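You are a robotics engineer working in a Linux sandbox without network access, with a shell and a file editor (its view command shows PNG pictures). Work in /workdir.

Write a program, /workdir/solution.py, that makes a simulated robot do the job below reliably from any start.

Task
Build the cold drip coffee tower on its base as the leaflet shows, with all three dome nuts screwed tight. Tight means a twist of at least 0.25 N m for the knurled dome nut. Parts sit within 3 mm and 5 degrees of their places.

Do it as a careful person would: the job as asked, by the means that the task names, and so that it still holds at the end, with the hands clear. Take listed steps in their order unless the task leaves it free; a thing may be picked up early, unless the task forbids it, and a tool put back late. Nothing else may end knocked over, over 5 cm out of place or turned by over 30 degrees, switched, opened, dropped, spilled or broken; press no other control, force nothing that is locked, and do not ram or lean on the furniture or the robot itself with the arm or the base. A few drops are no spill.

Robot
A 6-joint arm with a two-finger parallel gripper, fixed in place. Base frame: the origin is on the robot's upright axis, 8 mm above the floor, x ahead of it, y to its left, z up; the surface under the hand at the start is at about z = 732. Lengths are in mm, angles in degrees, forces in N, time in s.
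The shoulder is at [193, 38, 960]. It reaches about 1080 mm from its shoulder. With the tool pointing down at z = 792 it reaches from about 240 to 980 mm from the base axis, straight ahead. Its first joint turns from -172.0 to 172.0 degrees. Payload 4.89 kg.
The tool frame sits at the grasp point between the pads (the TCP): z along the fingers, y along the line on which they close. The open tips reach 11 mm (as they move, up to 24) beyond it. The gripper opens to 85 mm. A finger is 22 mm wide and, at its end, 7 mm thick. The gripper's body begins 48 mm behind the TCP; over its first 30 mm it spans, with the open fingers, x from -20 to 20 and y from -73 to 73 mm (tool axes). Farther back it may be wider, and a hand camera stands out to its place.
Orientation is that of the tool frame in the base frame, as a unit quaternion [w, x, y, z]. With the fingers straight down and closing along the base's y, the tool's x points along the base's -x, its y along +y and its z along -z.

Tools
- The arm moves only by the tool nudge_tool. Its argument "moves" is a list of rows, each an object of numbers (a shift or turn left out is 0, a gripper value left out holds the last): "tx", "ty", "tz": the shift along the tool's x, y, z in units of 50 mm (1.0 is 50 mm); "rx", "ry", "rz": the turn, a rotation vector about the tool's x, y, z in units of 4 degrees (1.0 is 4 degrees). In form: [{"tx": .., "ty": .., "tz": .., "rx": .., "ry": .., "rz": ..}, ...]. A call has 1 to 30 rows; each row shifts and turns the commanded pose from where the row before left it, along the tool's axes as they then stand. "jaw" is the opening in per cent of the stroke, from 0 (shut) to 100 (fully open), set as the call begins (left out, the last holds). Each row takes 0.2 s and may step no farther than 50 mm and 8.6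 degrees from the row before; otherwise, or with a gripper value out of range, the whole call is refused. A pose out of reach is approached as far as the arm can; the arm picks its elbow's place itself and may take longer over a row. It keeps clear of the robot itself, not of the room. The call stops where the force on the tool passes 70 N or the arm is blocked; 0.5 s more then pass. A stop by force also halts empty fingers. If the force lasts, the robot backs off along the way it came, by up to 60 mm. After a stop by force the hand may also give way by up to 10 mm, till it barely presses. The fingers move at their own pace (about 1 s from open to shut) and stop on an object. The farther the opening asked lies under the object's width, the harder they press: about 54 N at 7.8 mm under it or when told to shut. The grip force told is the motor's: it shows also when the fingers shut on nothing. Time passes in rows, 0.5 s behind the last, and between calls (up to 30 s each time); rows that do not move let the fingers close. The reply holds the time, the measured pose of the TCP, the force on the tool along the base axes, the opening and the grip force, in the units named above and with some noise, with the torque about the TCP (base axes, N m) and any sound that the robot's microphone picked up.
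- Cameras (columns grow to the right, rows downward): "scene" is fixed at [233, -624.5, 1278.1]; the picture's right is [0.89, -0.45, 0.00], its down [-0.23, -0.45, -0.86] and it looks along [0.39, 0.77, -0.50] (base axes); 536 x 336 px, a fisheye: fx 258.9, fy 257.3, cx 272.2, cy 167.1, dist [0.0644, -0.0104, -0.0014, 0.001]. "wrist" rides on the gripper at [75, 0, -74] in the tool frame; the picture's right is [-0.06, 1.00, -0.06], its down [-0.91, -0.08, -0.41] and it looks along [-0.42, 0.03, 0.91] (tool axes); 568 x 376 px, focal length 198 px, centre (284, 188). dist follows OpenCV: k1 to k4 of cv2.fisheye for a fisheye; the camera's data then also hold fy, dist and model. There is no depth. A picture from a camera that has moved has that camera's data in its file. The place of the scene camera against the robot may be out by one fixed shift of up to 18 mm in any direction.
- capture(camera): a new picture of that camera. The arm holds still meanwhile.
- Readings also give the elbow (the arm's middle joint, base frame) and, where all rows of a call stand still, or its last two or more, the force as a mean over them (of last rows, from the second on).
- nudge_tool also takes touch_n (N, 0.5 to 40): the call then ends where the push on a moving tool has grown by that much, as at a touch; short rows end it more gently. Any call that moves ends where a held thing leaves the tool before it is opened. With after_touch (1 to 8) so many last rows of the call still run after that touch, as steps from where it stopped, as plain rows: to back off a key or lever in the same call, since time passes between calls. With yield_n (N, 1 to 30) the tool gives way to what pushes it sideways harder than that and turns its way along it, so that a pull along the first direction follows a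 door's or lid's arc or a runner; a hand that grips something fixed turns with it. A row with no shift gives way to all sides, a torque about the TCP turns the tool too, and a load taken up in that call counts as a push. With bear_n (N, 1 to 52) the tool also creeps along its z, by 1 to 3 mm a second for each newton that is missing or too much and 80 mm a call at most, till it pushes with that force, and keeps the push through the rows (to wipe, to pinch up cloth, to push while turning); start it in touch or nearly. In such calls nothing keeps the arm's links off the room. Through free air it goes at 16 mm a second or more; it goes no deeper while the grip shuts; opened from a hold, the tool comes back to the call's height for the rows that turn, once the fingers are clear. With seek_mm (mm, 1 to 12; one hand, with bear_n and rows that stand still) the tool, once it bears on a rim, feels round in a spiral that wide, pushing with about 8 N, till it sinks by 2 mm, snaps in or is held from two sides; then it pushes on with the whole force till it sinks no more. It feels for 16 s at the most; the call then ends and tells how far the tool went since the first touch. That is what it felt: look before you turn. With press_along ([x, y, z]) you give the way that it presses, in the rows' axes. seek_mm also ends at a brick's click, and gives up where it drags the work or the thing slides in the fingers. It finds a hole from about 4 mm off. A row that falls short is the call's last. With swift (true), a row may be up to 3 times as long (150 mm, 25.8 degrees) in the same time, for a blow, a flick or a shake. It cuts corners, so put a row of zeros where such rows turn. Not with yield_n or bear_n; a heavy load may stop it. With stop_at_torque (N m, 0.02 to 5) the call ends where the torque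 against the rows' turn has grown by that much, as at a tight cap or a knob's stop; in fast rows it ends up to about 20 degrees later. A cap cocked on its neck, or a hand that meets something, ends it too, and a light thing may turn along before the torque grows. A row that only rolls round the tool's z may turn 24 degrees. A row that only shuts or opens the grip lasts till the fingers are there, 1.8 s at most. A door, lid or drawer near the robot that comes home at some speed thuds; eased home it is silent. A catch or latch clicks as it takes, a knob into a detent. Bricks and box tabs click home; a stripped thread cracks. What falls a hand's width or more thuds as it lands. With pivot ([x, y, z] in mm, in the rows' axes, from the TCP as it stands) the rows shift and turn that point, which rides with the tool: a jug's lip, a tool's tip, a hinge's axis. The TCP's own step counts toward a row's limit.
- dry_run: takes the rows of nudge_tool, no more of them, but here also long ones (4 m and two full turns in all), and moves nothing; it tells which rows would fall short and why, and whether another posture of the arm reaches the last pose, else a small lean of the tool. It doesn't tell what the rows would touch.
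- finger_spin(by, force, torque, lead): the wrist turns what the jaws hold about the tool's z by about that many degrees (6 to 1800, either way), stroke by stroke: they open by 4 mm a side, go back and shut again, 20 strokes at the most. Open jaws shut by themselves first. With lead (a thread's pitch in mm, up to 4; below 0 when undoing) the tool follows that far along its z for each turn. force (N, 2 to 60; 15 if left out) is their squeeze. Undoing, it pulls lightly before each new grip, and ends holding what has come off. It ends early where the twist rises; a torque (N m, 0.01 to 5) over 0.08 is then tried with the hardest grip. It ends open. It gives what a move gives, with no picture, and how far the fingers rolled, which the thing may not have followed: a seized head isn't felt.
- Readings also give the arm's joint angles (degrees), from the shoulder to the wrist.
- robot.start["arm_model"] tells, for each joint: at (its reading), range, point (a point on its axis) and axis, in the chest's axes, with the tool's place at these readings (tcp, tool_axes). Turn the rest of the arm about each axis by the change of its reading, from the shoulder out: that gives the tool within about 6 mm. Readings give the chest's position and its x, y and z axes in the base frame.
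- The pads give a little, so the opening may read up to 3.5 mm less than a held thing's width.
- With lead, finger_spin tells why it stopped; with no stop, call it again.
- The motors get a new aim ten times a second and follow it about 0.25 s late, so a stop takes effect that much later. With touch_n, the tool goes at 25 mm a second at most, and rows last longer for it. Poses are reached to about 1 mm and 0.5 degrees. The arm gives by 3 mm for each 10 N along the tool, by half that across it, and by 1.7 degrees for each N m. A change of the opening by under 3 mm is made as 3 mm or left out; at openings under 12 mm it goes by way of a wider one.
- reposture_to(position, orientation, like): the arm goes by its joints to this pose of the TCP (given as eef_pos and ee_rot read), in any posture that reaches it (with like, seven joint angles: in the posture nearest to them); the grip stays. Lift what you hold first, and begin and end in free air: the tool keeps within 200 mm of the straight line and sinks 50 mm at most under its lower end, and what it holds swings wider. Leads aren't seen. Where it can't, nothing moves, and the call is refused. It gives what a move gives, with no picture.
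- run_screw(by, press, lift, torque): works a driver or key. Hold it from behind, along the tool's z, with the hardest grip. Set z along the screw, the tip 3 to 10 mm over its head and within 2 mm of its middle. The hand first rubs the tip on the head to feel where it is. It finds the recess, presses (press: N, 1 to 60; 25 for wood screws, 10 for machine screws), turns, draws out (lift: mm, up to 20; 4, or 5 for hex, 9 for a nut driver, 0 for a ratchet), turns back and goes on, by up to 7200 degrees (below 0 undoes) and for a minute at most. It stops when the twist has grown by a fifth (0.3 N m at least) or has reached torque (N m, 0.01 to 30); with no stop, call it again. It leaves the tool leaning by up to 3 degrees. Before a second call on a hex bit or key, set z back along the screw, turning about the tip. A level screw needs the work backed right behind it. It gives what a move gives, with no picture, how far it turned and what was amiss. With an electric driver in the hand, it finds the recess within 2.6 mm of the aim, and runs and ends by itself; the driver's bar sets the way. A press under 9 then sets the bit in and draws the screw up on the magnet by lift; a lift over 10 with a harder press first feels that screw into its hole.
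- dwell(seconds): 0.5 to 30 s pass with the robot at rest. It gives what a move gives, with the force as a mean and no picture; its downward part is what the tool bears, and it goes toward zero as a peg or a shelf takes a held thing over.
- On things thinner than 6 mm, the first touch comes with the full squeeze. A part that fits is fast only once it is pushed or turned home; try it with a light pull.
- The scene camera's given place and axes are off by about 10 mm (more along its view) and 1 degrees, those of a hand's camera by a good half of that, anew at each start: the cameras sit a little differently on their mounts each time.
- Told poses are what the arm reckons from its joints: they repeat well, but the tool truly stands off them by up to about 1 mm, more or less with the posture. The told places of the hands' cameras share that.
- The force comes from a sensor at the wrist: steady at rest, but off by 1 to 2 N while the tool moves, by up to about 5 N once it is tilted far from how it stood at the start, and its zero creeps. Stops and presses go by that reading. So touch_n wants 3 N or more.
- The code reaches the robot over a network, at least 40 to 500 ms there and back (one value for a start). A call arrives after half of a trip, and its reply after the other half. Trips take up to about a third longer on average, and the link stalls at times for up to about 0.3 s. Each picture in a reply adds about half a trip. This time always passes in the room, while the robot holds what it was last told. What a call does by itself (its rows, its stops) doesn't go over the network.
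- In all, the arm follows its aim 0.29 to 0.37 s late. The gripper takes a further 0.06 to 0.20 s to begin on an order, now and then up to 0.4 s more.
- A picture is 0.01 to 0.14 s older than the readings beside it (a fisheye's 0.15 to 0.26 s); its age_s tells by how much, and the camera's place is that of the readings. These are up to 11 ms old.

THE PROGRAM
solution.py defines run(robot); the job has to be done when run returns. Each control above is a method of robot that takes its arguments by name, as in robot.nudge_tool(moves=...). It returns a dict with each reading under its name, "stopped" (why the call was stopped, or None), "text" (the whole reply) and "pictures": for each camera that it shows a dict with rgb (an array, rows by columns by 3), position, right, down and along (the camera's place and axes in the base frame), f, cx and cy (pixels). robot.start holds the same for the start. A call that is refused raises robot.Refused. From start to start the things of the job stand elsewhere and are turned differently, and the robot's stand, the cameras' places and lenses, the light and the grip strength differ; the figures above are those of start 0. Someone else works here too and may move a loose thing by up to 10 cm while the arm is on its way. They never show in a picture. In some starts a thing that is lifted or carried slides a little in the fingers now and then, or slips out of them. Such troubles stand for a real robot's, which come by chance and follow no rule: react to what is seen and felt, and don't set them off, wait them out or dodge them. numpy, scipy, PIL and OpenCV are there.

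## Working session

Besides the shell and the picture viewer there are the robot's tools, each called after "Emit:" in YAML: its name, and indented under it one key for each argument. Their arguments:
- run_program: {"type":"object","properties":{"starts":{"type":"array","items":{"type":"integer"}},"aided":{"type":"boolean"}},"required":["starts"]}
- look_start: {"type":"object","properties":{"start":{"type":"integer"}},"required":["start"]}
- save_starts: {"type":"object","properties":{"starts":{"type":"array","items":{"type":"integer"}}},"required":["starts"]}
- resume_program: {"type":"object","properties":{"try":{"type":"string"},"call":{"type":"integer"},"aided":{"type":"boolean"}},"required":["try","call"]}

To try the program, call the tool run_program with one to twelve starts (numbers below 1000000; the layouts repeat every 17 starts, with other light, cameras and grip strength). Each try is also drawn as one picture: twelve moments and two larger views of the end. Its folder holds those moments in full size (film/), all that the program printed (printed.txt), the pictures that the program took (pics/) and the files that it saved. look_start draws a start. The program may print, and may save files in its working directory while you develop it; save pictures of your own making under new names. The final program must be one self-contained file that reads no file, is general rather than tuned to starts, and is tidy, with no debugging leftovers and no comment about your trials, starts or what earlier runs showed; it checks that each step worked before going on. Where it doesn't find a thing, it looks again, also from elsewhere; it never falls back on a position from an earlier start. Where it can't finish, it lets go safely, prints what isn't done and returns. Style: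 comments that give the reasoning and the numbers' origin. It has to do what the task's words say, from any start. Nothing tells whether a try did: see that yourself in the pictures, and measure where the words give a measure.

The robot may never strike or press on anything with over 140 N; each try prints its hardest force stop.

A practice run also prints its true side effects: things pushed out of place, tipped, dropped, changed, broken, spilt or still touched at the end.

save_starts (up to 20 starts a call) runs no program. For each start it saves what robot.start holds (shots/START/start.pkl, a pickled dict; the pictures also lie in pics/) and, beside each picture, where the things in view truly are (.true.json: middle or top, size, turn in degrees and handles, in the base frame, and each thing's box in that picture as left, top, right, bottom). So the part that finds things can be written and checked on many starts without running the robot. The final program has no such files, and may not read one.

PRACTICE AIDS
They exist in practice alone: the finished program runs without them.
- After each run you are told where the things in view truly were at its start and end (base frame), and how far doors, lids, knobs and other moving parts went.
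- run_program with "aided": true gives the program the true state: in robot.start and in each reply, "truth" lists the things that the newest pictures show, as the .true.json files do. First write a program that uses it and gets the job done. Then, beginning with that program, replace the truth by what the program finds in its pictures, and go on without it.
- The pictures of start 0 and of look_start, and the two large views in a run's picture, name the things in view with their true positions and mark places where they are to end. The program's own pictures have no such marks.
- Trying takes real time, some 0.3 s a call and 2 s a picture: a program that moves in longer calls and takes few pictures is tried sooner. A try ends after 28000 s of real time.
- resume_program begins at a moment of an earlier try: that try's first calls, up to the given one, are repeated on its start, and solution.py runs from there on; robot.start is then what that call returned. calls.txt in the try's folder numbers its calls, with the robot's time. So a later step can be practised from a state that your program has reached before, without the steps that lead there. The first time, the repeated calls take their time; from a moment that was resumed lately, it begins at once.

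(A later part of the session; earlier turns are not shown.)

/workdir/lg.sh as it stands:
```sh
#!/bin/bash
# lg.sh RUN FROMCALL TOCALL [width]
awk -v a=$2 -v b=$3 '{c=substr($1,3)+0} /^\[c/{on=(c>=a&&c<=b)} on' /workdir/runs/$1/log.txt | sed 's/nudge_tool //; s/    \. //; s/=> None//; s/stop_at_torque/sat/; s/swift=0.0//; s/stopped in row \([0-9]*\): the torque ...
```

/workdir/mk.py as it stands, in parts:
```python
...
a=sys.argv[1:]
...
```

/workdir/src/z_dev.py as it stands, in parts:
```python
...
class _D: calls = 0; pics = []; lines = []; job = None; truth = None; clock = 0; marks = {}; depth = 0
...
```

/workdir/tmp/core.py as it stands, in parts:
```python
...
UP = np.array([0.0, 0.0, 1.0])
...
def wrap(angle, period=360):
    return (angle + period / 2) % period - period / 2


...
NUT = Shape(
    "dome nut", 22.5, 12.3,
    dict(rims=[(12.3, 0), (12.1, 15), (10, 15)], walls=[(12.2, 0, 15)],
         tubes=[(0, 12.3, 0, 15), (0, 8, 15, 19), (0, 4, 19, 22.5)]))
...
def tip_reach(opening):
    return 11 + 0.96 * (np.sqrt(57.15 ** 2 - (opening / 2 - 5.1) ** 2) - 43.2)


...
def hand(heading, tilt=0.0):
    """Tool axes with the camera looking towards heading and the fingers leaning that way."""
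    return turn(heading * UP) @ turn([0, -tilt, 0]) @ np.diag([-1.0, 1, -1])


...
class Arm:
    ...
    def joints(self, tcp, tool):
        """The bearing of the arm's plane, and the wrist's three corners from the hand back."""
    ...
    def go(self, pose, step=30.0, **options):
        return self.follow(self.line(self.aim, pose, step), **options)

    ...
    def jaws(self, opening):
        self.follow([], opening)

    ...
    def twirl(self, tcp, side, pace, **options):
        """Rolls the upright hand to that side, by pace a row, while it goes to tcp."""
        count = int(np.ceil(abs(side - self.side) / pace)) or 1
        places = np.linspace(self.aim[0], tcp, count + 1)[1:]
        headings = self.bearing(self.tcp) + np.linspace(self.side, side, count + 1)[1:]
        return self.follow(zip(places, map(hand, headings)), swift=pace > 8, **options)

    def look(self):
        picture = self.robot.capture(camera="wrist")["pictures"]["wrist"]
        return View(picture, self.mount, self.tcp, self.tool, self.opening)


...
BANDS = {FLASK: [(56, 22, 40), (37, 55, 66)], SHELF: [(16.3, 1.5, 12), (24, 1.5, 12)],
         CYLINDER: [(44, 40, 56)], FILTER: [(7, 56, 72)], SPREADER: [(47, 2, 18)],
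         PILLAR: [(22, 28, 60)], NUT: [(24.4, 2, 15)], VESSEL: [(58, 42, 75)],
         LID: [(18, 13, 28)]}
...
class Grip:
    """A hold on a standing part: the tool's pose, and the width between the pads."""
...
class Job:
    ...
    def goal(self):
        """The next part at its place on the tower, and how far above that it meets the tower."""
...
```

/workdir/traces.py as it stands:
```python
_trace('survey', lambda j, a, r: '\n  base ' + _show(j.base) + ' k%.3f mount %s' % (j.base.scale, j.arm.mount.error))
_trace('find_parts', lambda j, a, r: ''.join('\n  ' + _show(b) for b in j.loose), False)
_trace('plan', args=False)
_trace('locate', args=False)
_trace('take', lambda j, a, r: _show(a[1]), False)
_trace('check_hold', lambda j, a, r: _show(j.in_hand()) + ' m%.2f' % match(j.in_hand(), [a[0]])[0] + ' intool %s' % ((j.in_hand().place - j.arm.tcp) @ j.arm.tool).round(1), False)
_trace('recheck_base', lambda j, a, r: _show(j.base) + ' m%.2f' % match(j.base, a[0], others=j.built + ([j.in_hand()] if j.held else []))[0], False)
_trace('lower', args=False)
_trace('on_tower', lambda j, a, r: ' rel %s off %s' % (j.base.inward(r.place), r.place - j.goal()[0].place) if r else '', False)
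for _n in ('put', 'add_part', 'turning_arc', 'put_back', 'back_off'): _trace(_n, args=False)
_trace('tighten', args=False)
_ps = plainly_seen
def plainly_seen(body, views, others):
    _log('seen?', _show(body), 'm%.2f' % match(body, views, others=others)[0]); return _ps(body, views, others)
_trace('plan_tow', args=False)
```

```bash
cd /workdir && cat mk.py; cat x2.py | head -30; grep -n '^47[0-4]' runs/023_start29/calls.txt | cut -c1-200
```

```text
#!/usr/bin/env python3
"""mk.py [final] | [resume RUN CALL] [extra FILE]"""
import sys,glob,pickle,base64
a=sys.argv[1:]
s=''.join(open(f).read() for f in sorted(glob.glob('/workdir/src/[a-y]_*.py')))
if 'final' not in a:
    d=open('/workdir/src/z_dev.py').read().replace('#TRACES',open('/workdir/traces.py').read())
    if 'resume' in a:
        i=a.index('resume');m=pickle.load(open(glob.glob('/workdir/runs/'+a[i+1]+'*')[0]+'/marks.pkl','rb'))
        d=d.replace('_RESUME = None','_RESUME = %r'%base64.b64encode(pickle.dumps(m[int(a[i+2])])).decode())
    if 'extra' in a: d=d.replace('#EXTRA',open(a[a.index('extra')+1]).read())
    s+=d
compile(s,'solution.py','exec')
open('/workdir/solution.py','w').write(s);print(len(s.splitlines()),'lines')
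def _tr(j,tag=''):
    j.arm.look(); t=j.arm.robot.capture(camera='scene').get('truth')+_D.pics[-2]['truth']
    g=j.goal()[0]; out={}
    for o in t:
        if o['name']=='tower base' or o['name']=='knurled dome nut' and o['centre'][2]>900 or o['name']=='tower shelf' and o['centre'][2]>900: out[o['name'][-4:]+str(round(o['centre'][1]/50))]=(o['centre'],o['yaw'],o.get('tilt'))
    v={k[:4]:x for k,x in out.items()};print(tag,'rel',wrap(v[' nut'][1]-v['base'][1]),'base',v['base'],'nut',v[' nut'])
def _run(robot):
    j=Job(robot);a=j.arm
    nut=j.goal()[0]; nut=nut.moved(np.r_[a.tcp[:2]-nut.place[:2],0])
    nut=nut.moved((a.tcp[2]-Grip(nut,BANDS[NUT][0],0,0).tcp[2])*UP)
    _tr(j)
    for under,press,tilt in ((6,8,1.5),(6,8,3),(6,8,4.5),(6,14,4.5)):
        b=[o for o in robot.capture(camera='scene')['truth']+_D.pics[-3]['truth'] if o['name']=='tower base'][0]
        rad=unit((b['centre']-nut.place)*[1,1,0]);ax=np.cross(UP,rad);h=bearing_of(rad)-90+12
        j.swing(nut,0,h,22,opening=34);z=np.array(a.reply['wrist_torque'])
        a.jaws(24.4-under);L=[]
        for i in range(8):
            R=turn(tilt*ax);p=Grip(nut,BANDS[NUT][0],h-4*i,0).pose;c=nut.place+8*UP
            pose=(c+R@(p[0]-c)-press*UP,R@p[1]);a.follow([pose],loaded=True);r=a.reply;r2=a.rest()
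            L.append('%.2f/%.2f(%.0f,%.1f,%.1f)'%(r['wrist_torque'][2],r2['wrist_torque'][2],r2['force'][2],(r2['wrist_torque']-z)@ax,(r2['wrist_torque']-z)@rad))
        print(' '.join(L),a.tcp,a.opening)
        a.follow([p],loaded=True)
        a.jaws(34);_tr(j,'%s g%.0f'%((under,press,tilt),r['gripper_force']))
470:470 885.1 s nudge_tool
471:471 885.2 s capture
472:472 886.8 s nudge_tool
473:473 888.6 s nudge_tool
474:474 888.7 s capture
```

```bash
cd /workdir && cat > x3.py <<'E'
def _run(robot):
    j=Job(robot);a=j.arm
    def base():
        t=robot.capture(camera='scene')['truth']
        o=[o for o in t if o['name']=='tower base']
        return (o[0]['centre'],o[0]['yaw']) if o else None
    a.jaws(15)
    a.go((np.array([1010,60,1050.]),hand(10,35)))
    a.go((np.array([1010,60,775.]),hand(10,35)))
    a.go((np.array([1010,21,775.]),hand(10,35)),5)
    print(base(),a.reply['joint angles'],a.reply['elbow'],a.joints(*a.pose))
    for x in range(1015,1056,5):
        a.go((np.array([x,21,775.]),hand(10,35)),3)
        print(a.tcp,base(),a.joints(*a.pose)[3],[k for k in a.reply if 'leant' in k])
    print(a.reply['text'])
E
./mk.py extra x3.py
```

```text
1643 lines
```

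Emit:
run_program:
  starts: [29]
  aided: true

```text
start 29: the program ran to its end; ended at 30 s after 23 calls; force stops 0; side effects: tower shelf0 is still touched; picture: runs/024_start29/film.png
truly, at the start (base frame, mm): drip flask middle [793.0, 2.0, 769.0], turned -34.0 degrees; tower shelf middle [1069.0, 40.0, 744.0], turned -114.0 degrees; tower shelf middle [862.0, 119.0, 744.0], turned -120.0 degrees; coffee cylinder middle [767.0, -188.0, 764.0], turned 43.0 degrees; ceramic filter middle [563.0, -198.0, 773.0], turned -144.0 degrees; drip spreader middle [990.0, 183.0, 747.0], turned -160.0 degrees; tower pillar middle [923.0, 215.0, 766.0], turned 114.0 degrees; tower pillar middle [640.0, -115.0, 766.0], turned -35.0 degrees; tower pillar middle [743.0, 104.0, 766.0], turned -160.0 degrees; water vessel middle [659.0, -38.0, 773.0], turned -46.0 degrees; tower lid middle [677.0, -165.0, 751.0], turned 84.0 degrees; knurled dome nut middle [802.0, -256.0, 749.0], turned 80.0 degrees; knurled dome nut middle [921.0, 24.0, 749.0], turned -153.0 degrees; knurled dome nut middle [581.0, -101.0, 749.0], turned 166.0 degrees; filter lid middle [490.0, -373.0, 753.0], turned -163.0 degrees; filter cup middle [572.0, -416.0, 765.0], turned 179.0 degrees
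truly, at the end (base frame, mm): drip flask middle [793.0, 2.0, 769.0], turned -34.0 degrees; tower shelf middle [1112.0, 26.0, 744.0], turned -110.0 degrees; tower shelf middle [862.0, 119.0, 744.0], turned -120.0 degrees; coffee cylinder middle [767.0, -188.0, 764.0], turned 43.0 degrees; ceramic filter middle [563.0, -198.0, 773.0], turned -144.0 degrees; drip spreader middle [990.0, 183.0, 747.0], turned -160.0 degrees; tower pillar middle [923.0, 215.0, 766.0], turned 114.0 degrees; tower pillar middle [640.0, -115.0, 766.0], turned -35.0 degrees; tower pillar middle [743.0, 104.0, 766.0], turned -160.0 degrees; water vessel middle [659.0, -38.0, 773.0], turned -46.0 degrees; tower lid middle [677.0, -165.0, 751.0], turned 84.0 degrees; knurled dome nut middle [802.0, -256.0, 749.0], turned 80.0 degrees; knurled dome nut middle [921.0, 24.0, 749.0], turned -153.0 degrees; knurled dome nut middle [581.0, -101.0, 749.0], turned 166.0 degrees; tower base middle [929.0, -119.0, 833.0], turned -120.0 degrees; black grading screen middle [1095.0, 270.0, 752.0], turned -152.0 degrees
([919.0, -112.0, 833.0], -130.0) [-9.6, 66.3, 0.0, 56.4, 156.0, 79.0, -16.5] [444.9, -58.0, 1130.8] (np.float64(-9.615704800227915), array([873.33,  -2.  , 973.74]), array([791.01,  11.94, 918.71]), array([ 768.61, -120.22,  918.71]))
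[1014.    20.2  775.4] ([919.0, -112.0, 833.0], -130.0) [ 773.34 -121.08  919.78] []
[1019.8   21.1  775.3] ([919.0, -112.0, 833.0], -130.0) [ 778.67 -121.07  918.66] []
[1024.9   21.1  775.6] ([919.0, -112.0, 833.0], -130.0) [ 783.86 -121.7   918.99] []
[1029.8   20.8  775.4] ([919.0, -112.0, 833.0], -130.0) [ 788.84 -122.07  918.78] []
[1034.8   21.   775.3] ([920.0, -112.0, 833.0], -130.0) [ 792.84 -121.24  916.79] []
[1040.    21.4  775.5] ([923.0, -114.0, 833.0], -126.0) [ 799.42 -121.24  918.8 ] ['the forearm leant on something, up to 6 N']
[1045.    21.1  775.3] ([925.0, -116.0, 833.0], -124.0) [ 804.5  -121.6   918.59] ['the forearm leant on something, up to 5 N']
[1050.    21.   775.7] ([928.0, -118.0, 833.0], -121.0) [ 809.62 -122.16  919.07] ['the forearm leant on something, up to 5 N']
[1054.3   21.4  775.3] ([929.0, -119.0, 833.0], -120.0) [ 814.05 -122.54  918.72] ['the forearm leant on something, up to 6 N']
clock: 29.8
eef_pos: [1054.3, 21.4, 775.3]
ee_rot: [0.299, -0.087, 0.95, 0.027]
force: [-2.9, -0.7, 5.0]
wrist_torque: [-0.02, -0.01, -0.01]
opening: 15.2
gripper_force: 0.3
joint angles: [-9.2, 73.5, 0.0, 41.0, 147.8, 79.0, -16.4]
elbow: [463.1, -57.8, 1081.0]
joints allow a turn about the tool's z of: [190.0, -160.0]
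the forearm leant on something, up to 6 N
chest position: [-0.0, -0.2, 960.0]
chest axes: [[1.0, 0.0, 0.0002], [0.0, 1.0, 0.0], [-0.0002, 0.0, 1.0]]
built 0 calls 23 pics 10 clock 30 real 50 cpu 0
```

```bash
cd /workdir && grep -n -B7 -A3 'Setback: stopped on the way' runs/023_start27/log.txt | grep -v 'add_part Set' | sed 's/nudge_tool //; s/    \. //' | cut -c1-200 | head -40; grep -v '    \. ' runs/023_start27/log.txt | tail -32 | cut -c1-150
```

```text
487-[c377 p114 t846] locate  => dome nut@[ 563.73 -160.79  740.34] lean0.0 err[-0.3  0.2  0.3] tilt0 
488-[c378 p114 t848] moves=2 jaw=0.0 -> [563.5, -160.7, 766.9] F [-0.3, 0.3, 0.1] T [-0.05, -0.03, 0.01] o 23.8 70.4   
489-[c380 p115 t852] moves=8 -> [563.6, -160.4, 796.7] F [-0.1, 0.2, -0.1] T [-0.04, 0.0, -0.01] o 23.8 70.6   
490-[c381 p116 t852] check_hold  => None dome nut@[ 563.88 -160.53  770.59] lean0.4 err[-0.1 -0.5  0.6] tilt0 m0.82 intool [-0.3  0.  26.1]
491-[c381 p116 t852] take  => None grip(h-23 t0 w23.3)
492-[c381 p116 t852] MARK put 381 built 10
493-[c382 p116 t856] moves=21 -> [621.3, -146.9, 986.1] F [-0.5, -0.1, -0.5] T [0.0, -0.04, 0.0] o 0.0 41.0 stopped in row 11: the held thing left the tool; the commanded pose is now the measured one 
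494:[c382 p116 t856] !! put Setback: stopped on the way: stopped in row 11: the held thing left the tool; the commanded pose is now the measured one
496-[c383 p116 t858] moves=8 -> [621.2, -146.7, 1046.0] F [0.1, -0.2, -0.1] T [0.01, 0.04, -0.01] o 0.0 56.6   
497-[c383 p116 t858] back_off  => None 
498-[c384 p116 t861] moves=10 -> [490.8, -253.2, 1040.3] F [-0.4, -0.3, 0.3] T [0.04, -0.05, 0.01] o 0.0 56.7   
--
617-[c486 p141 t1120] locate  => dome nut@[ 558.2  -156.78  740.82] lean0.0 err[ 0.2 -0.8  4.8] tilt90 
618-[c487 p141 t1122] moves=2 jaw=0.0 -> [556.7, -156.6, 767.2] F [0.0, 0.0, 0.0] T [0.0, 0.0, 0.0] o 24.1 70.2   
619-[c489 p142 t1125] moves=8 -> [556.6, -156.4, 796.4] F [-0.3, 0.1, -0.6] T [-0.03, -0.02, -0.02] o 24.1 70.4   
620-[c490 p143 t1125] check_hold  => None dome nut@[ 557.31 -156.75  771.92] lean6.1 err[0.3 0.3 5.9] tilt90 m0.50 intool [-0.7 -0.1 24.5]
621-[c490 p143 t1125] take  => None grip(h-23 t0 w23.3)
622-[c490 p143 t1125] MARK put 490 built 11
623-[c491 p143 t1129] moves=22 -> [569.0, -150.9, 984.3] F [0.0, 0.5, -0.3] T [-0.09, 0.01, -0.01] o 0.0 33.3 stopped in row 10: the held thing left the tool; the commanded pose is now the measured on
624:[c491 p143 t1129] !! put Setback: stopped on the way: stopped in row 10: the held thing left the tool; the commanded pose is now the measured one
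626-[c492 p143 t1131] moves=8 -> [569.0, -150.8, 1044.2] F [-0.2, 0.4, -0.9] T [-0.06, 0.0, -0.01] o 0.0 57.0   
627-[c492 p143 t1131] back_off  => None 
628-[c493 p143 t1134] moves=9 -> [491.2, -253.9, 1039.9] F [-0.4, 0.8, 0.3] T [-0.12, -0.03, 0.0] o 0.0 56.4   
  lid@[532.51 -70.45 740.83] lean0.0 err[0.5 0.5 0.8] tilt0
  dome nut@[ 601.51 -180.45  740.83] lean0.0 err[ 3.5 -1.5  4.8] tilt90
  water vessel@[628.51  72.55 740.83] lean0.0 err[-0.5 -0.5  0.8] tilt0
[c538 p165 t1237] survey () => None 
  base base@[847.51  20.55 740.83] lean0.1 yaw17.50 k0.955 mount [ 5.63 -4.28 11.26  0.32 -0.32  0.27]
[c538 p165 t1237] MARK add_part 538 built 11
[c542 p167 t1254] recheck_base  => True base@[847.33  20.7  740.83] lean0.1 yaw17.63 err[ 0.3 -0.3  0.8] tilt0 m0.77
[c542 p167 t1254] seen? dome nut@[800.86  63.61 920.77] lean0.0 err[-107.1   23.6   -0.2] tilt0 m0.16
[c542 p167 t1254] on_tower  => None 
[c542 p167 t1254] plan  => (13.73, grip(h-23 t0 w23.3), -2.37) 
[c547 p169 t1267] seen? dome nut@[ 603.19 -181.06  740.64] lean0.0 err[ 5.2 -2.1  4.6] tilt90 m0.35
[c547 p169 t1267] !! locate Setback: the dome nut is no longer where it was
[c547 p169 t1267] !! take Setback: the dome nut is no longer where it was
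[c547 p169 t1267] !! add_part Setback: the dome nut is no longer where it was
[c548 p169 t1270] back_off  => None 
[c566 p178 t1307] recheck_base  => True base@[847.4   20.4  740.95] lean0.1 yaw17.44 m0.79
[c566 p178 t1307] find_parts  => None 
  lid@[532.4  -70.6  740.95] lean0.0 err[0.4 0.4 1. ] tilt0
  dome nut@[ 602.4  -181.6   740.95] lean0.0 err[ 4.4 -2.6  5. ] tilt90
  water vessel@[628.4   72.4  740.95] lean0.0 err[-0.6 -0.6  1. ] tilt0
[c566 p178 t1307] survey () => None 
  base base@[847.4   20.4  740.95] lean0.1 yaw17.44 k0.955 mount [ 5.63 -4.28 11.26  0.32 -0.32  0.27]
[c566 p178 t1307] MARK add_part 566 built 11
[c570 p180 t1322] recheck_base  => True base@[847.34  20.89 740.79] lean0.1 yaw17.60 err[ 0.3 -0.1  0.8] tilt0 m0.77
[c570 p180 t1322] seen? dome nut@[800.82  63.73 921.12] lean0.0 err[-107.2   23.7    0.1] tilt0 m0.16
[c570 p180 t1322] on_tower  => None 
[c570 p180 t1322] plan  => (13.74, grip(h-24 t0 w23.3), -2.40) 
[c575 p182 t1336] seen? dome nut@[ 602.96 -180.61  741.14] lean0.0 err[ 5.  -1.6  5.1] tilt90 m0.36
[c575 p182 t1336] !! locate Setback: the dome nut is no longer where it was
[c575 p182 t1336] !! take Setback: the dome nut is no longer where it was
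[c575 p182 t1336] !! add_part Setback: the dome nut is no longer where it was
[c576 p182 t1339] back_off  => None 
```

```bash
cd /workdir && grep -n 'MARK\|!! ' runs/023_start33/log.txt | awk '/built 10/{on=1} on' | cut -c1-100 | head -40
```

```text
513:[c404 p118 t814] MARK add_part 404 built 10
529:[c416 p123 t834] MARK put 416 built 10
585:[c466 p127 t978] MARK tighten 466 built 10
607:[c486 p127 t1006] MARK tighten 486 built 10
630:[c507 p127 t1035] MARK tighten 507 built 10
653:[c528 p127 t1063] MARK tighten 528 built 10
677:[c550 p127 t1094] !! add_part Setback: the fingers have lost the nut
697:[c569 p136 t1130] MARK add_part 569 built 10
712:[c582 p138 t1166] MARK tighten 582 built 10
731:[c599 p138 t1194] !! add_part Setback: the fingers have lost the nut
751:[c618 p147 t1229] MARK add_part 618 built 10
766:[c631 p149 t1262] MARK tighten 631 built 10
791:[c654 p149 t1298] MARK tighten 654 built 10
814:[c675 p149 t1331] MARK tighten 675 built 10
835:[c694 p149 t1359] !! add_part Setback: the fingers have lost the nut
854:[c713 p158 t1394] MARK add_part 713 built 10
869:[c726 p160 t1428] MARK tighten 726 built 10
896:[c749 p162 t1466] MARK add_part 749 built 11
912:[c762 p167 t1488] MARK put 762 built 11
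964:[c808 p171 t1621] MARK tighten 808 built 11
987:[c827 p173 t1647] MARK add_part 827 built 12
1004:[c841 p178 t1670] MARK put 841 built 12
1025:[c855 p182 t1695] MARK add_part 855 built 13
1040:[c867 p187 t1714] MARK put 867 built 13
```

```bash
cd /workdir && ./lg.sh 023_start33 424 552 150 | sed 's/^\[c\([0-9]*\) p[0-9]* t[0-9]*\]/\1/; s/moves=/m/' | awk 'NR<=75 || NR>108'
```

```text
424 m2 jaw=40.19 -> [881.1 -190.0 958.6] F [-0.2 -0.8 0.6] T [0.15 -0.01 0.01] o 34.0 0.1 
425 m5 -> [880.8 -189.8 988.9] F [-0.5 -0.5 -0.5] T [0.1 -0.05 0.0] o 34.0 0.1 
426 m13 -> [881.1 -190.5 1001.6] F [-0.6 -1.0 0.3] T [0.14 -0.08 0.01] o 34.0 0.1 
428 m13 -> [881.2 -190.7 1001.8] F [-0.3 -0.9 0.2] T [0.13 -0.04 0.0] o 34.0 0.2 
429 recheck_base => True base@[ 870.79 -125.35 732.15] lean0.1 yaw159.12 err[-0.2 -1.4 -0.9] tilt0 m0.51
429 seen? dome nut@[ 881.61 -190.53 932.14] lean0.0 err[-0.4 -0.5 -0.9] tilt0 m0.58
429 on_tower => dome nut@[ 881.61 -190.53 932.14] lean0.0 err[-0.4 -0.5 -0.9] tilt0 rel [-33.51 56.94 198.74] off [0.55 0.04 9.09]
430 m2 jaw=39.41 -> [881.2 -190.7 1001.8] F [-0.4 -0.8 0.2] T [0.14 -0.06 0.01] o 34.0 0.1 
431 m21 -> [881.3 -190.2 987.1] F [-0.8 -1.2 0.5] T [0.2 -0.11 0.01] o 34.0 0.1 
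432 m7 touch_n=5.0 -> [881.3 -190.1 961.3] F [-0.6 -0.5 0.9] T [0.09 -0.07 0.01] o 34.0 0.1 
433 m3 swift=1.0 jaw=39.41 -> [881.3 -190.5 960.5] F [-0.4 -1.1 0.5] T [0.18 -0.04 0.02] o 34.0 0.1 
434 m2 jaw=22.96 -> [881.8 -189.9 960.5] F [-0.2 1.8 0.6] T [0.17 -0.05 0.0] o 24.8 18.4 
435 m15 swift=1.0 sat=0.12 -> [882.2 -190.4 959.3] F [3.0 1.3 0.6] T [0.15 -0.04 0.03] o 24.1 16.2 
436 m16 swift=1.0 jaw=39.41 -> [882.0 -190.5 959.1] F [0.1 -0.6 -0.3] T [0.12 0.03 0.02] o 33.7 0.1 
437 m2 jaw=21.78 -> [882.0 -190.5 959.1] F [0.2 -0.8 -0.2] T [0.14 0.04 0.0] o 25.2 17.5 
438 m15 swift=1.0 sat=0.12 -> [882.0 -190.2 958.1] F [-1.1 -0.8 -1.9] T [0.13 -0.04 -0.01] o 24.8 18.0 
439 m16 swift=1.0 jaw=39.41 -> [881.5 -190.3 959.2] F [-0.5 -0.6 0.3] T [0.09 -0.05 0.02] o 34.4 0.1 
440 m2 jaw=20.61 -> [881.8 -190.1 959.3] F [-0.2 -0.6 0.1] T [0.1 -0.03 0.0] o 24.8 23.5 
441 m15 swift=1.0 sat=0.12 -> [881.9 -190.2 958.5] F [-0.3 -0.4 3.1] T [0.09 -0.09 0.04] o 24.8 24.4 
442 m16 swift=1.0 jaw=39.41 -> [881.7 -190.5 957.7] F [-0.5 -1.0 -0.1] T [0.15 -0.06 0.0] o 34.0 0.0 
443 m2 jaw=19.43 -> [881.9 -190.3 957.8] F [-0.6 -0.5 0.1] T [0.09 -0.12 0.0] o 24.1 24.2 
444 m15 swift=1.0 sat=0.12 -> [881.8 -190.2 956.6] F [-0.6 -0.5 0.0] T [0.09 -0.07 0.03] o 24.1 23.9 
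445 m16 swift=1.0 jaw=39.41 -> [881.7 -190.5 955.9] F [-0.2 -0.6 0.0] T [0.09 -0.01 0.0] o 33.3 0.1 
446 m2 jaw=18.26 -> [881.9 -190.4 956.1] F [0.9 0.1 0.7] T [0.11 -0.03 0.0] o 24.8 26.9 
447 m15 swift=1.0 sat=0.12 -> [881.7 -190.2 955.1] F [-0.5 -0.5 -0.2] T [0.09 -0.05 0.04] o 24.8 26.8 
448 m16 swift=1.0 jaw=39.41 -> [881.7 -190.3 954.6] F [-0.5 0.1 -0.3] T [-0.01 -0.05 0.0] o 34.0 0.0 
449 m2 jaw=17.08 -> [881.7 -190.3 954.6] F [-0.3 0.1 0.0] T [-0.01 -0.04 0.01] o 24.8 30.4 
450 m15 swift=1.0 sat=0.12 -> [881.8 -190.2 953.7] F [-1.7 -0.9 -1.3] T [0.16 -0.11 0.0] o 24.8 30.4 
451 m16 swift=1.0 jaw=39.41 -> [881.9 -190.4 955.2] F [-1.1 -0.4 -0.2] T [0.09 -0.15 0.01] o 34.0 0.0 
452 m2 jaw=15.93 -> [881.9 -190.4 955.2] F [-0.9 -0.5 -0.1] T [0.08 -0.11 0.01] o 24.1 30.9 
453 m15 swift=1.0 sat=0.12 -> [882.0 -190.2 954.2] F [0.2 -0.5 2.5] T [0.1 -0.03 0.03] o 24.1 30.3 
454 m16 swift=1.0 jaw=39.41 -> [881.9 -190.5 953.3] F [-0.3 -0.6 0.2] T [0.1 -0.04 0.0] o 33.3 0.1 
455 m2 jaw=14.81 -> [881.9 -190.5 953.3] F [-0.2 -0.6 0.2] T [0.13 -0.04 -0.01] o 24.8 31.1 
456 m2 -> [881.9 -190.5 953.3] F [1.5 -0.3 8.6] T [0.14 -0.16 -0.02] o 24.8 31.1 
457 m30 sat=0.12 -> [881.7 -190.2 951.6] F [-0.4 0.3 5.5] T [0.06 0.06 0.04] o 24.1 31.0 
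458 m21 sat=0.12 -> [881.7 -190.2 951.2] F [-0.9 0.3 6.8] T [0.06 -0.02 0.04] o 24.1 30.7 
459 m2 -> [881.7 -190.1 951.2] F [-2.1 0.4 -4.7] T [-0.03 -0.13 0.03] o 24.1 30.6 
460 m16 swift=1.0 jaw=39.41 -> [881.2 -190.6 953.8] F [-0.3 -0.7 0.3] T [0.11 -0.03 0.02] o 33.3 0.0 
461 m2 jaw=14.1 -> [881.7 -190.2 954.0] F [2.0 0.7 0.4] T [0.12 -0.05 0.0] o 25.2 31.1 
462 m2 -> [881.7 -190.4 953.9] F [-1.4 0.7 12.4] T [0.05 -0.01 -0.01] o 25.2 30.6 
463 m30 sat=0.12 -> [881.8 -190.1 951.2] F [0.0 0.2 7.3] T [0.09 0.04 0.07] o 24.1 31.1 
464 m22 sat=0.12 -> [881.9 -190.4 951.0] F [0.1 -0.4 1.1] T [0.11 -0.14 -0.18] o 24.1 30.9 TORQ 5
465 m2 -> [881.9 -190.3 951.0] F [-1.4 -0.9 0.8] T [0.06 -0.12 -0.16] o 24.1 30.3 
466 m3 swift=1.0 jaw=39.41 -> [881.9 -190.3 951.0] F [-1.3 -0.1 0.3] T [0.02 -0.17 0.01] o 33.3 0.0 
466 MARK tighten 466 built 10
467 m2 jaw=14.1 -> [881.9 -190.3 951.1] F [-0.5 -0.6 0.3] T [0.01 -0.14 0.02] o 24.1 30.8 
468 m2 -> [881.9 -190.3 951.1] F [-2.2 0.2 12.3] T [0.12 -0.13 -0.01] o 24.1 31.1 
469 m2 -> [882.0 -190.5 947.2] F [1.5 -0.8 15.6] T [0.16 0.07 0.0] o 24.1 30.0 
470 m2 -> [881.5 -190.5 947.5] F [2.5 -1.3 -1.4] T [0.1 -0.12 -0.07] o 24.1 30.7 
471 m2 jaw=39.41 -> [881.3 -190.7 952.3] F [-0.6 -0.8 0.7] T [0.13 -0.06 0.01] o 33.3 0.1 
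472 m2 jaw=12.34 -> [881.3 -190.7 952.3] F [0.2 -0.9 0.5] T [0.12 0.08 -0.01] o 24.1 30.7 
473 m2 -> [881.4 -190.7 951.8] F [-2.3 0.1 17.2] T [0.16 -0.03 -0.01] o 24.1 31.2 
474 m2 -> [881.6 -191.0 946.9] F [-0.9 -0.3 18.2] T [0.15 0.1 0.01] o 24.1 30.6 
475 m2 -> [881.7 -191.0 947.0] F [-1.3 -0.3 -2.6] T [0.05 -0.12 0.02] o 24.1 31.0 
476 m2 jaw=39.41 -> [881.6 -190.8 952.0] F [-0.4 -0.7 0.1] T [0.11 -0.05 0.01] o 33.3 0.1 
477 m2 jaw=10.58 -> [881.6 -190.8 951.9] F [-0.5 -0.8 0.2] T [0.14 0.06 -0.03] o 24.1 30.4 
478 m2 -> [881.3 -191.0 948.6] F [-2.3 -2.2 14.4] T [0.12 0.06 0.0] o 24.1 30.3 
479 m2 -> [881.4 -190.9 948.6] F [-0.2 -3.4 0.1] T [0.01 -0.14 -0.01] o 24.1 31.1 
480 m2 jaw=39.41 -> [881.3 -189.8 951.2] F [-0.4 -0.9 -0.3] T [0.13 -0.05 0.0] o 33.3 0.0 
480 tighten => False 
481 m11 swift=1.0 jaw=39.41 -> [881.4 -189.9 951.0] F [-1.2 -0.4 0.2] T [0.08 -0.15 0.01] o 33.3 0.1 
482 m2 jaw=14.1 -> [881.1 -190.2 951.0] F [-2.4 -2.0 0.2] T [0.05 0.02 -0.03] o 25.2 30.9 
483 m2 -> [881.1 -190.2 951.0] F [-5.3 -0.9 7.3] T [0.09 0.03 -0.02] o 25.2 30.7 
484 m30 sat=0.12 -> [881.7 -191.1 949.9] F [0.1 -1.4 0.3] T [0.06 -0.01 -0.16] o 24.1 30.4 TORQ 3
485 m2 -> [881.7 -191.1 949.9] F [-0.6 -2.5 0.4] T [-0.03 -0.03 0.01] o 24.1 30.7 
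486 m3 swift=1.0 jaw=39.41 -> [881.8 -190.1 951.9] F [-0.5 -0.6 0.0] T [0.12 -0.06 -0.01] o 33.3 0.0 
486 MARK tighten 486 built 10
487 m2 jaw=14.1 -> [881.5 -190.3 951.9] F [-2.0 -1.5 0.3] T [0.14 0.11 -0.05] o 24.1 30.4 
488 m2 -> [881.4 -190.3 951.9] F [-2.0 -0.3 13.2] T [0.12 0.11 0.0] o 24.1 30.8 
489 m2 -> [881.5 -190.9 947.1] F [-3.1 0.1 15.8] T [0.21 -0.03 0.02] o 24.1 31.1 
490 m2 -> [881.5 -190.8 947.1] F [-1.3 -0.6 -3.5] T [0.05 -0.08 0.03] o 24.1 30.9 
491 m2 jaw=39.41 -> [881.9 -191.0 951.4] F [-0.7 -1.0 0.3] T [0.17 -0.08 0.01] o 33.3 0.1 
492 m2 jaw=12.34 -> [881.8 -191.0 951.4] F [-1.7 -1.0 0.4] T [0.14 -0.25 0.04] o 24.1 30.8 
493 m2 -> [881.6 -191.0 951.3] F [-2.5 -2.4 14.9] T [0.04 -0.02 0.01] o 24.1 30.5 
494 m2 -> [881.6 -190.7 946.9] F [-3.3 -1.7 18.8] T [0.11 0.01 0.01] o 24.1 30.9 
525 m2 -> [881.7 -190.6 953.2] F [-1.8 -2.4 9.9] T [0.19 -0.15 -0.07] o 24.8 30.7 
526 m30 sat=0.12 -> [881.7 -190.6 951.2] F [-1.3 -0.8 1.2] T [0.15 -0.18 -0.21] o 24.1 30.6 TORQ 5
527 m2 -> [881.7 -190.7 951.2] F [-0.6 -1.2 0.6] T [0.11 -0.06 -0.12] o 24.1 31.2 
528 m3 swift=1.0 jaw=39.41 -> [881.7 -190.7 951.2] F [-0.9 -1.5 0.5] T [0.25 -0.12 0.01] o 33.3 0.0 
528 MARK tighten 528 built 10
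529 m2 jaw=14.1 -> [881.7 -190.7 951.2] F [-1.5 -1.2 1.6] T [0.33 -0.07 0.0] o 24.1 30.8 
530 m2 -> [881.7 -190.7 951.2] F [-1.9 -0.8 12.5] T [0.27 -0.02 0.01] o 24.1 30.4 
531 m2 -> [881.6 -190.9 947.3] F [-2.2 -0.2 15.5] T [0.08 -0.08 -0.04] o 24.1 30.7 
532 m2 -> [881.7 -190.9 947.4] F [-1.7 -0.2 -3.1] T [0.06 -0.16 -0.04] o 24.1 30.9 
533 m2 jaw=39.41 -> [881.8 -191.0 947.4] F [-1.1 -1.0 1.1] T [0.16 -0.14 0.01] o 33.3 0.0 
534 m2 jaw=12.34 -> [881.8 -191.0 947.4] F [-0.1 -1.2 1.2] T [0.04 -0.08 0.02] o 24.1 30.9 
535 m2 -> [881.8 -191.0 947.4] F [0.0 -3.9 2.1] T [0.02 -0.07 0.03] o 24.1 30.6 
536 m2 -> [881.7 -190.9 947.3] F [-1.7 -3.3 15.0] T [0.15 -0.02 0.0] o 24.1 30.4 
537 m2 -> [881.6 -190.8 947.1] F [-2.2 -2.3 18.6] T [0.06 0.02 0.12] o 24.1 30.9 
538 m2 -> [881.7 -190.8 946.5] F [-3.1 -2.3 24.1] T [0.17 0.01 0.14] o 24.1 30.7 
539 m2 -> [881.8 -190.8 946.2] F [-3.8 -2.8 22.2] T [0.15 -0.15 0.15] o 24.1 30.8 
540 m2 -> [881.7 -190.5 942.3] F [-1.8 -0.8 12.1] T [0.18 -0.04 0.18] o 24.4 30.8 
541 m2 -> [881.5 -189.6 948.4] F [-2.0 0.5 -14.5] T [0.11 -0.2 0.13] o 24.4 30.7 
542 m2 jaw=39.41 -> [881.7 -191.3 947.5] F [-1.3 -1.0 -0.1] T [0.15 -0.17 0.01] o 34.0 0.0 
543 m2 jaw=10.58 -> [881.5 -191.3 947.5] F [-2.5 -1.5 -0.5] T [0.18 -0.04 0.03] o 24.1 31.0 
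544 m2 -> [881.4 -191.2 947.4] F [-1.7 -5.1 5.8] T [0.08 -0.16 0.17] o 24.1 30.9 
545 m2 -> [881.2 -190.7 945.5] F [-3.4 -2.1 15.4] T [0.06 -0.06 0.05] o 24.1 31.0 
546 m2 -> [881.8 -190.6 944.6] F [-1.3 -2.0 11.1] T [-0.02 -0.05 0.13] o 24.4 30.7 
547 m2 -> [881.8 -188.9 950.7] F [-1.3 0.0 -15.5] T [0.21 -0.14 -0.03] o 24.4 31.0 
548 m2 jaw=39.41 -> [881.8 -190.4 950.7] F [-1.4 -1.1 0.2] T [0.18 -0.18 0.01] o 34.0 0.1 
548 tighten => False 
549 m4 swift=1.0 jaw=39.41 -> [880.2 -188.9 958.0] F [-3.8 2.0 0.0] T [0.21 -0.01 -0.08] o 34.0 0.8 
550 m2 jaw=14.1 -> [880.1 -188.8 958.1] F [-4.5 1.5 -0.4] T [0.22 -0.06 -0.07] o 12.6 0.8 
550 !! add_part Setback: the fingers have lost the nut
551 m8 -> [880.7 -189.5 1019.3] F [-0.8 -0.7 -0.4] T [0.1 -0.11 -0.01] o 11.8 0.0 
551 back_off 
552 m28 -> [439.0 -326.5 1040.2] F [-0.5 -0.8 0.2] T [0.13 -0.06 0.0] o 11.8 0.1 
```

```bash
cd /workdir && grep 'MARK tighten' runs/023_start33/log.txt | head -1; for r in runs/02[23]_*; do echo $r $(grep 'jaw=0.0' $r/log.txt | sed -n 2p | sed 's/.* o //'); done; cat tw.py; grep 'MARK tighten' runs/022_start30/log.txt
```

```text
[c380 p116 t780] MARK tighten 380 built 9
runs/022_start19 16.0 81.7
runs/022_start22 16.0 64.7
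runs/022_start28 16.3 79.5
runs/022_start30 15.5 88.4
runs/023_start20 15.1 90.1
runs/023_start21 15.7 65.6
runs/023_start23 15.1 79.0
runs/023_start24 15.1 94.4
runs/023_start26 16.8 69.2
runs/023_start27 15.2 71.1
runs/023_start28 16.3 79.3
runs/023_start29 15.2 38.6
runs/023_start31 15.6 88.5
runs/023_start32 16.3 92.4
runs/023_start33 16.3 30.8
runs/023_start34 15.5 79.6
import sys,re,glob
for d in sorted(glob.glob('/workdir/runs/'+sys.argv[1]+'*')):
    on=False;print(d.split('/')[-1])
    for l in open(d+'/log.txt'):
        if 'MARK tighten' in l: on=True;o=[]
        m=re.search(r'-> \[.*?, .*?, (.*?)\] F \[.*?, .*?, (.*?)\] T \[.*?, .*?, (.*?)\] o (\S+) (\S+)',l)
        if on and m: o.append([float(x) for x in m.groups()])
        if on and '] tighten' in l:
            on=False;print('  g%.0f F%.0f dz%.1f'%(o[0][4],max(x[1] for x in o),o[0][0]-min(x[0] for x in o)),' '.join('%d'%round(100*x[2]) for x in o if x[1]>8),l.split('=>')[1].strip())
[c344 p110 t687] MARK tighten 344 built 9
[c426 p121 t862] MARK tighten 426 built 10
[c504 p132 t1028] MARK tighten 504 built 11
```

```bash
cd /workdir && cat > x4.py <<'E'
def _tr(j,tag=''):
    j.arm.look(); t=j.arm.robot.capture(camera='scene').get('truth')+_D.pics[-2]['truth']
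    b=[o for o in t if o['name']=='tower base'][0]
    n=min([o for o in t if o['name']=='knurled dome nut'],key=lambda o:np.linalg.norm(o['centre']-j.arm.tcp))
    print(tag,'rel',wrap(n['yaw']-b['yaw']),'base',b['centre'][:2],b['yaw'],'nut',n['centre'],n['foot_top_z'])
    return n
def _run(robot):
    j=Job(robot);a=j.arm;k=j.base.scale
    n=_tr(j);nut=j.goal()[0];nut.place[:2]=a.tcp[:2]
    def turn_on(tcp,push,steps,pace=4):
        press=0;L=[]
        for s in range(steps):
            press=np.clip(press+0.35*(push-a.reply['force'][2]),0,push/2)
            a.twirl(tcp-press*UP,a.side-pace*(s>1),8,loaded=True)
            r=a.reply;L.append('%d(%.0f,%.1f,%.1f)'%(100*r['wrist_torque'][2],r['force'][2],a.tcp[2]-tcp[2],a.opening))
        a.twirl(tcp,a.side,8,loaded=True);print(' '.join(L),a.reply['gripper_force']);a.jaws(34)
    side=Grip(nut,BANDS[NUT][0],0,0).tcp+2*UP
    a.twirl(side,60,22,opening=34);a.jaws(0);turn_on(side,0,12);_tr(j,'side')
    for push,op in ((30,19.4),(45,0),(45,19.4),(58,0)):
        tcp=nut.place+(15*k+tip_reach(19.5)+0.7)*UP
        a.twirl(tcp,60,22,opening=34);a.jaws(op);print('o',a.opening);turn_on(tcp,push,10);_tr(j,'top %d %d'%(push,op))
E
./mk.py resume 023_start33 380 extra x4.py
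```

```text
1649 lines
```

Emit:
resume_program:
  try: "023_start33"
  call: 380
  aided: true

```text
start 33: the program ran to its end; ended at 876 s after 84 calls; force stops 0; side effects: the hand isn't clear of tower shelf0; picture: runs/025_start33/film.png
truly, at the start (base frame, mm): drip flask middle [821.0, -52.0, 766.0], turned -78.0 degrees; tower shelf middle [1075.0, -68.0, 739.0], turned 44.0 degrees; tower shelf middle [960.0, 112.0, 739.0], turned -114.0 degrees; coffee cylinder middle [797.0, -356.0, 761.0], turned 33.0 degrees; ceramic filter middle [860.0, 17.0, 770.0], turned 172.0 degrees; drip spreader middle [955.0, -38.0, 742.0], turned -179.0 degrees; tower pillar middle [691.0, -258.0, 763.0], turned -169.0 degrees; tower pillar middle [985.0, 20.0, 763.0], turned 110.0 degrees; tower pillar middle [882.0, -366.0, 763.0], turned 73.0 degrees; water vessel middle [679.0, -94.0, 770.0], turned 63.0 degrees; tower lid middle [839.0, -273.0, 747.0], turned -68.0 degrees; knurled dome nut middle [742.0, -177.0, 744.0], turned 55.0 degrees; knurled dome nut middle [619.0, -191.0, 744.0], turned -5.0 degrees; knurled dome nut middle [775.0, 56.0, 744.0], turned 73.0 degrees; filter lid middle [508.0, -299.0, 747.0], turned -94.0 degrees
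truly, at the end (base frame, mm): drip flask middle [883.0, -114.0, 780.0], turned -33.0 degrees; tower shelf middle [868.0, -109.0, 918.0], turned 71.0 degrees; tower shelf middle [896.0, -104.0, 845.0], turned -49.0 degrees; coffee cylinder middle [884.0, -115.0, 845.0], turned 49.0 degrees; ceramic filter middle [884.0, -115.0, 857.0], turned -168.0 degrees; drip spreader middle [884.0, -116.0, 877.0], turned -146.0 degrees; tower pillar middle [934.0, -72.0, 882.0], turned -105.0 degrees; tower pillar middle [896.0, -180.0, 882.0], turned 139.0 degrees; tower pillar middle [821.0, -93.0, 882.0], turned 122.0 degrees; water vessel middle [679.0, -94.0, 770.0], turned 63.0 degrees; tower lid middle [839.0, -273.0, 747.0], turned -68.0 degrees; knurled dome nut middle [742.0, -177.0, 744.0], turned 55.0 degrees; knurled dome nut middle [934.0, -71.0, 935.0], turned -46.0 degrees; knurled dome nut middle [775.0, 56.0, 744.0], turned 73.0 degrees; tower base middle [884.0, -115.0, 835.0], turned -49.0 degrees; drip tower leaflet middle [1125.0, -317.0, 859.0], turned -122.0 degrees
 rel 31.0 base [871.0, -125.0] -51.0 nut [922.0, -83.0, 935.0] [924.0, 947.0]
1(1,-0.1,25.2) 1(1,-0.1,25.2) 13(1,-0.1,25.2) 18(1,-0.1,25.2) 17(1,-0.1,25.2) 14(0,-0.1,25.2) 8(0,-0.1,24.8) 2(1,-0.1,24.4) 10(0,-0.1,24.1) 21(1,-0.1,24.1) 28(0,-0.1,24.1) 37(0,-0.2,24.1) 30.3
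side rel 15.0 base [871.0, -125.0] -51.0 nut [923.0, -83.0, 935.0] [924.0, 947.0]
o 19.2
0(18,0.8,20.0) 2(25,0.7,20.4) 3(28,0.9,19.6) 11(27,0.9,18.9) 9(27,0.8,18.9) 12(26,0.8,19.2) 10(28,0.8,19.2) 12(28,0.8,18.9) 11(26,0.8,18.9) 12(27,0.8,18.9) 0.4
top 30 19 rel 14.0 base [871.0, -125.0] -51.0 nut [923.0, -83.0, 935.0] [924.0, 946.0]
o 0.0
1(36,7.2,0.0) -1(41,7.1,0.0) 3(44,7.1,0.0) 2(44,7.1,0.0) 4(44,7.1,0.0) 3(44,7.1,0.0) 4(46,7.2,0.0) 2(46,7.2,0.0) 4(44,7.2,0.0) 3(44,7.2,0.0) 21.5
top 45 0 rel 14.0 base [871.0, -125.0] -51.0 nut [923.0, -83.0, 935.0] [924.0, 946.0]
o 24.1
-8(10,-11.1,24.1) -2(14,-16.1,24.1) 17(14,-16.2,24.1) 19(13,-16.2,24.1) 17(14,-16.3,24.1) 17(9,-19.1,24.4) 21(7,-19.8,24.4) 20(7,-20.4,24.8) 15(5,-21.1,24.8) 16(5,-21.5,24.8) 16.5
top 45 19 rel 3.0 base [882.0, -118.0] -51.0 nut [934.0, -76.0, 935.0] [924.0, 946.0]
o 0.0
5(34,0.9,0.0) 5(48,0.9,0.0) 7(52,0.9,0.0) 7(50,0.8,0.0) 7(51,0.8,0.0) 7(49,0.8,0.0) 5(50,0.8,0.0) 4(50,0.8,0.0) 1(6,0.7,0.0) 3(53,0.9,0.0) 25.5
top 58 0 rel 3.0 base [884.0, -115.0] -49.0 nut [934.0, -71.0, 935.0] [924.0, 946.0]
built 9 calls 84 pics 12 clock 876 real 403 cpu 1
```

```bash
cd /workdir && ./lg.sh 025_start33 3 70 150 | sed 's/^\[c\([0-9]*\) p[0-9]* t[0-9]*\]/\1/; s/moves=/m/' | awk 'NR<=17 || NR>40'
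```

```text
3 m7 swift=1.0 jaw=39.95 -> [922.4 -83.8 950.7] F [-0.8 -1.1 0.5] T [0.16 -0.1 0.0] o 33.3 0.0 
4 m2 jaw=0.0 -> [922.0 -83.5 950.8] F [-2.9 0.2 1.5] T [0.19 0.04 0.0] o 25.2 31.1 
5 m2 -> [922.0 -83.5 950.8] F [-2.7 0.1 0.7] T [0.18 -0.06 0.01] o 25.2 30.5 
6 m2 -> [922.0 -83.5 950.8] F [-2.5 0.2 0.7] T [0.19 -0.04 0.01] o 25.2 30.8 
7 m2 -> [922.3 -83.6 950.8] F [-4.5 -0.1 1.2] T [0.09 -0.05 0.13] o 25.2 31.0 
8 m2 -> [922.5 -83.6 950.8] F [-4.5 -0.4 0.7] T [0.16 -0.06 0.18] o 25.2 30.3 
9 m2 -> [922.6 -83.4 950.8] F [-4.5 -0.3 1.0] T [0.22 -0.04 0.17] o 25.2 30.6 
10 m2 -> [922.5 -83.4 950.8] F [-0.4 -0.5 0.2] T [0.13 0.0 0.14] o 25.2 30.8 
11 m2 -> [922.5 -83.4 950.8] F [-0.4 -0.9 0.5] T [0.15 -0.02 0.08] o 24.8 30.6 
12 m2 -> [922.5 -83.4 950.8] F [-0.4 -1.1 0.9] T [0.15 -0.08 0.02] o 24.4 30.7 
13 m2 -> [922.6 -83.4 950.8] F [-0.6 -0.7 0.3] T [0.12 -0.08 0.1] o 24.1 30.8 
14 m2 -> [922.6 -83.4 950.8] F [-1.0 -1.2 1.3] T [0.17 -0.12 0.21] o 24.1 30.6 
15 m2 -> [922.4 -83.5 950.8] F [-1.4 2.0 0.3] T [0.2 -0.09 0.28] o 24.1 30.5 
16 m2 -> [922.3 -83.5 950.7] F [-1.1 -0.8 0.2] T [0.18 -0.09 0.37] o 24.1 30.8 
17 m2 -> [922.3 -83.5 950.7] F [-0.6 -1.8 0.0] T [0.08 -0.05 0.28] o 24.4 30.3 
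18 m2 jaw=39.95 -> [922.3 -83.5 950.8] F [-0.7 -1.0 0.0] T [0.16 -0.09 0.01] o 34.4 0.0 
21 m4 swift=1.0 jaw=39.95 -> [923.1 -84.5 962.8] F [-0.4 -0.7 -0.1] T [0.1 -0.05 0.0] o 34.4 0.1 
47 m2 -> [922.4 -84.2 970.1] F [-6.2 0.3 44.4] T [0.22 0.02 0.04] o 0.0 21.7 
48 m2 -> [922.1 -84.0 970.1] F [-4.6 0.7 43.8] T [0.2 0.07 0.03] o 0.0 20.9 
49 m2 -> [922.2 -84.0 970.3] F [-4.1 -0.3 18.3] T [0.23 0.08 0.02] o 0.0 21.5 
50 m2 jaw=39.95 -> [922.5 -84.0 970.4] F [-0.4 -0.9 0.4] T [0.14 -0.04 0.01] o 34.0 0.1 
53 m4 swift=1.0 jaw=39.95 -> [922.4 -84.1 955.3] F [-0.1 -0.2 1.3] T [0.03 0.0 0.01] o 34.0 0.0 
54 m2 jaw=22.8 -> [922.5 -84.2 955.4] F [-0.5 -0.3 1.5] T [0.08 0.04 0.0] o 24.1 18.3 
55 m2 -> [922.7 -84.0 951.8] F [-1.4 -0.6 9.7] T [0.2 -0.06 -0.08] o 24.1 18.4 
56 m2 -> [922.6 -83.9 946.8] F [-1.0 -0.3 13.8] T [0.18 0.07 -0.02] o 24.1 18.0 
57 m2 -> [922.5 -84.0 946.7] F [-1.9 -0.2 14.0] T [0.11 0.0 0.17] o 24.1 17.9 
58 m2 -> [922.4 -84.0 946.7] F [-0.9 -0.7 13.4] T [0.22 0.14 0.19] o 24.1 18.3 
59 m2 -> [922.3 -83.9 946.6] F [-1.5 -0.8 14.0] T [0.2 0.08 0.17] o 24.1 17.8 
60 m2 -> [922.3 -83.8 943.8] F [-1.1 -0.1 9.2] T [0.13 0.01 0.17] o 24.4 18.4 
61 m2 -> [922.4 -83.7 943.1] F [-0.6 -0.8 7.0] T [0.2 0.08 0.21] o 24.4 18.7 
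62 m2 -> [922.3 -83.6 942.5] F [-0.7 -0.3 7.0] T [0.12 0.02 0.2] o 24.8 19.3 
63 m2 -> [922.3 -83.6 941.8] F [-0.4 -0.9 5.4] T [0.21 0.04 0.15] o 24.8 19.8 
64 m2 -> [922.3 -83.6 941.4] F [-0.4 -0.4 4.7] T [0.12 0.02 0.16] o 24.8 20.4 
65 m2 -> [923.7 -83.4 958.8] F [1.5 0.6 -8.0] T [0.15 -0.13 0.0] o 25.2 16.5 
66 m2 jaw=39.95 -> [924.7 -82.8 958.4] F [-0.3 -0.8 0.1] T [0.13 -0.02 0.01] o 34.4 0.1 
69 m4 swift=1.0 jaw=39.95 -> [921.9 -85.0 962.9] F [-0.6 -0.8 0.3] T [0.12 -0.07 0.0] o 34.4 0.1 
70 m2 jaw=0.0 -> [921.6 -86.5 965.3] F [-0.2 -5.1 2.7] T [0.03 0.07 -0.02] o 0.0 21.1 
```

```bash
cd /workdir && cp -r src tmp/src_023 && cat t6.py t7.py ed.py
```

```text
from off import *
import json
class Fake:
    start=pickle.load(open('shots/0/start.pkl','rb'))
BASES={0:(920,-145,-139),1:(829,-117,-163),2:(896,-119,-135),3:(792,-344,None),4:(963,25,-139),5:(830,-62,-141),6:(907,-63,-171),7:(814,-69,-111),8:(615,-538,-138),9:(804,-34,-161),10:(845,17,-68),11:(968,-136,None),12:(919,-112,-130),13:(714,-281,-122),14:(850,-146,-117),15:(948,-136,None),16:(964,-188,None)}
def layout(L):
    j=Job(Fake());T=json.load(open(f'shots/{L}/pics/000_scene.true.json'))['things']
    k=[o for o in T if o['name']=='tower shelf'][0]['size'][0]/138.4;z=T[0]['foot_top_z'][0]
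    x,y,a=BASES[L]
    if a is None:
        V,v=loadviews(glob.glob(f'runs/00[78]_start{102+L}')[0]);b=max((slide(Body(BASE,(x,y,z),turn(a*UP),k),V[1:2],12,2) for a in range(0,120,3)),key=lambda t:t[1])[0];a=bearing_of(b.axes[:,0])-90
    j.base=Body(BASE,(x,y,z),turn((a+90)*UP),k)
    j.rods=np.array(sorted(ROD_CIRCLE*SPOKES,reverse=True,key=lambda r:apart(j.base.outward(r),j.arm.shoulder)))
    j.loose=[Body(NAMES[o['name']],np.r_[o['centre'][:2],z]-(16.5*k*level(o['yaw']+90.) if 'shelf' in o['name'] else 0),turn((o['yaw']+90)*UP),k) for o in T if o['name'] in NAMES and o['name']!='tower base']
    return j
if __name__=='__main__':
  for L in range(17):
    t=time.time();j=layout(L);line='%d D%d y%d '%(L,apart(j.base.place,j.arm.shoulder),wrap(bearing_of(j.base.axes[:,0])-j.arm.bearing(j.base.place),120))
    for shape in LEAFLET_ORDER:
        g,lift=j.goal();c=[b for b in j.loose if b.shape is shape]
        if c:
            b=min(c,key=lambda b:apart(b.place,j.arm.shoulder));cost,grip,h=j.plan(b,g,lift+15)
            if grip: line+='%s%s %d/%d '%(shape.name[-3:],'' if abs(grip.width/b.scale-BANDS[shape][0][0])<.1 else '2',grip.tilt,cost)
            else:
                line+='**%s** '%shape.name
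            j.loose.remove(b)
        j.built.append(g)
    print(line,round(time.time()-t))
from t6 import *
def upto(L,n):
    j=layout(L)
    for shape in LEAFLET_ORDER[:n]:
        j.built.append(j.goal()[0]);c=[b for b in j.loose if b.shape is shape]
        if c: j.loose.remove(c[0])
    return j
if __name__=='__main__':
  for L in range(17):
    j=upto(L,9);t=time.time();b0=j.base;out=[]
    try:
        while j.spare_for_nuts(j.base)<=7:
            g,p=j.plan_tow();out.append((len(p),g.tilt,round(min(gap(b.place[None],80*b.scale,np.vstack([l.posts() for l in j.loose])) for b in p))));p=p[:16];j.base,j.built=p[-1],j.built_on(p[-1])
    except Setback as e: out.append(str(e))
    if out: print(L,out,round(apart(b0.place,j.base.place)),round(wrap(bearing_of(j.base.axes[:,0])-bearing_of(b0.axes[:,0]))),round(time.time()-t,1))
def sub(f,a,b,n=1):
    s=open(f).read(); assert s.count(a)>=1,(f,a); open(f,'w').write(s.replace(a,b) if n==0 else s.replace(a,b,n))
def cut(f,a,b,new):
    s=open(f).read(); i=s.index(a); j=s.index(b,i) if b else len(s); open(f,'w').write(s[:i]+new+s[j:])
A,B,C,D,E='src/a_shapes.py','src/b_vision.py','src/c_arm.py','src/d_job.py','src/e_work.py'
```

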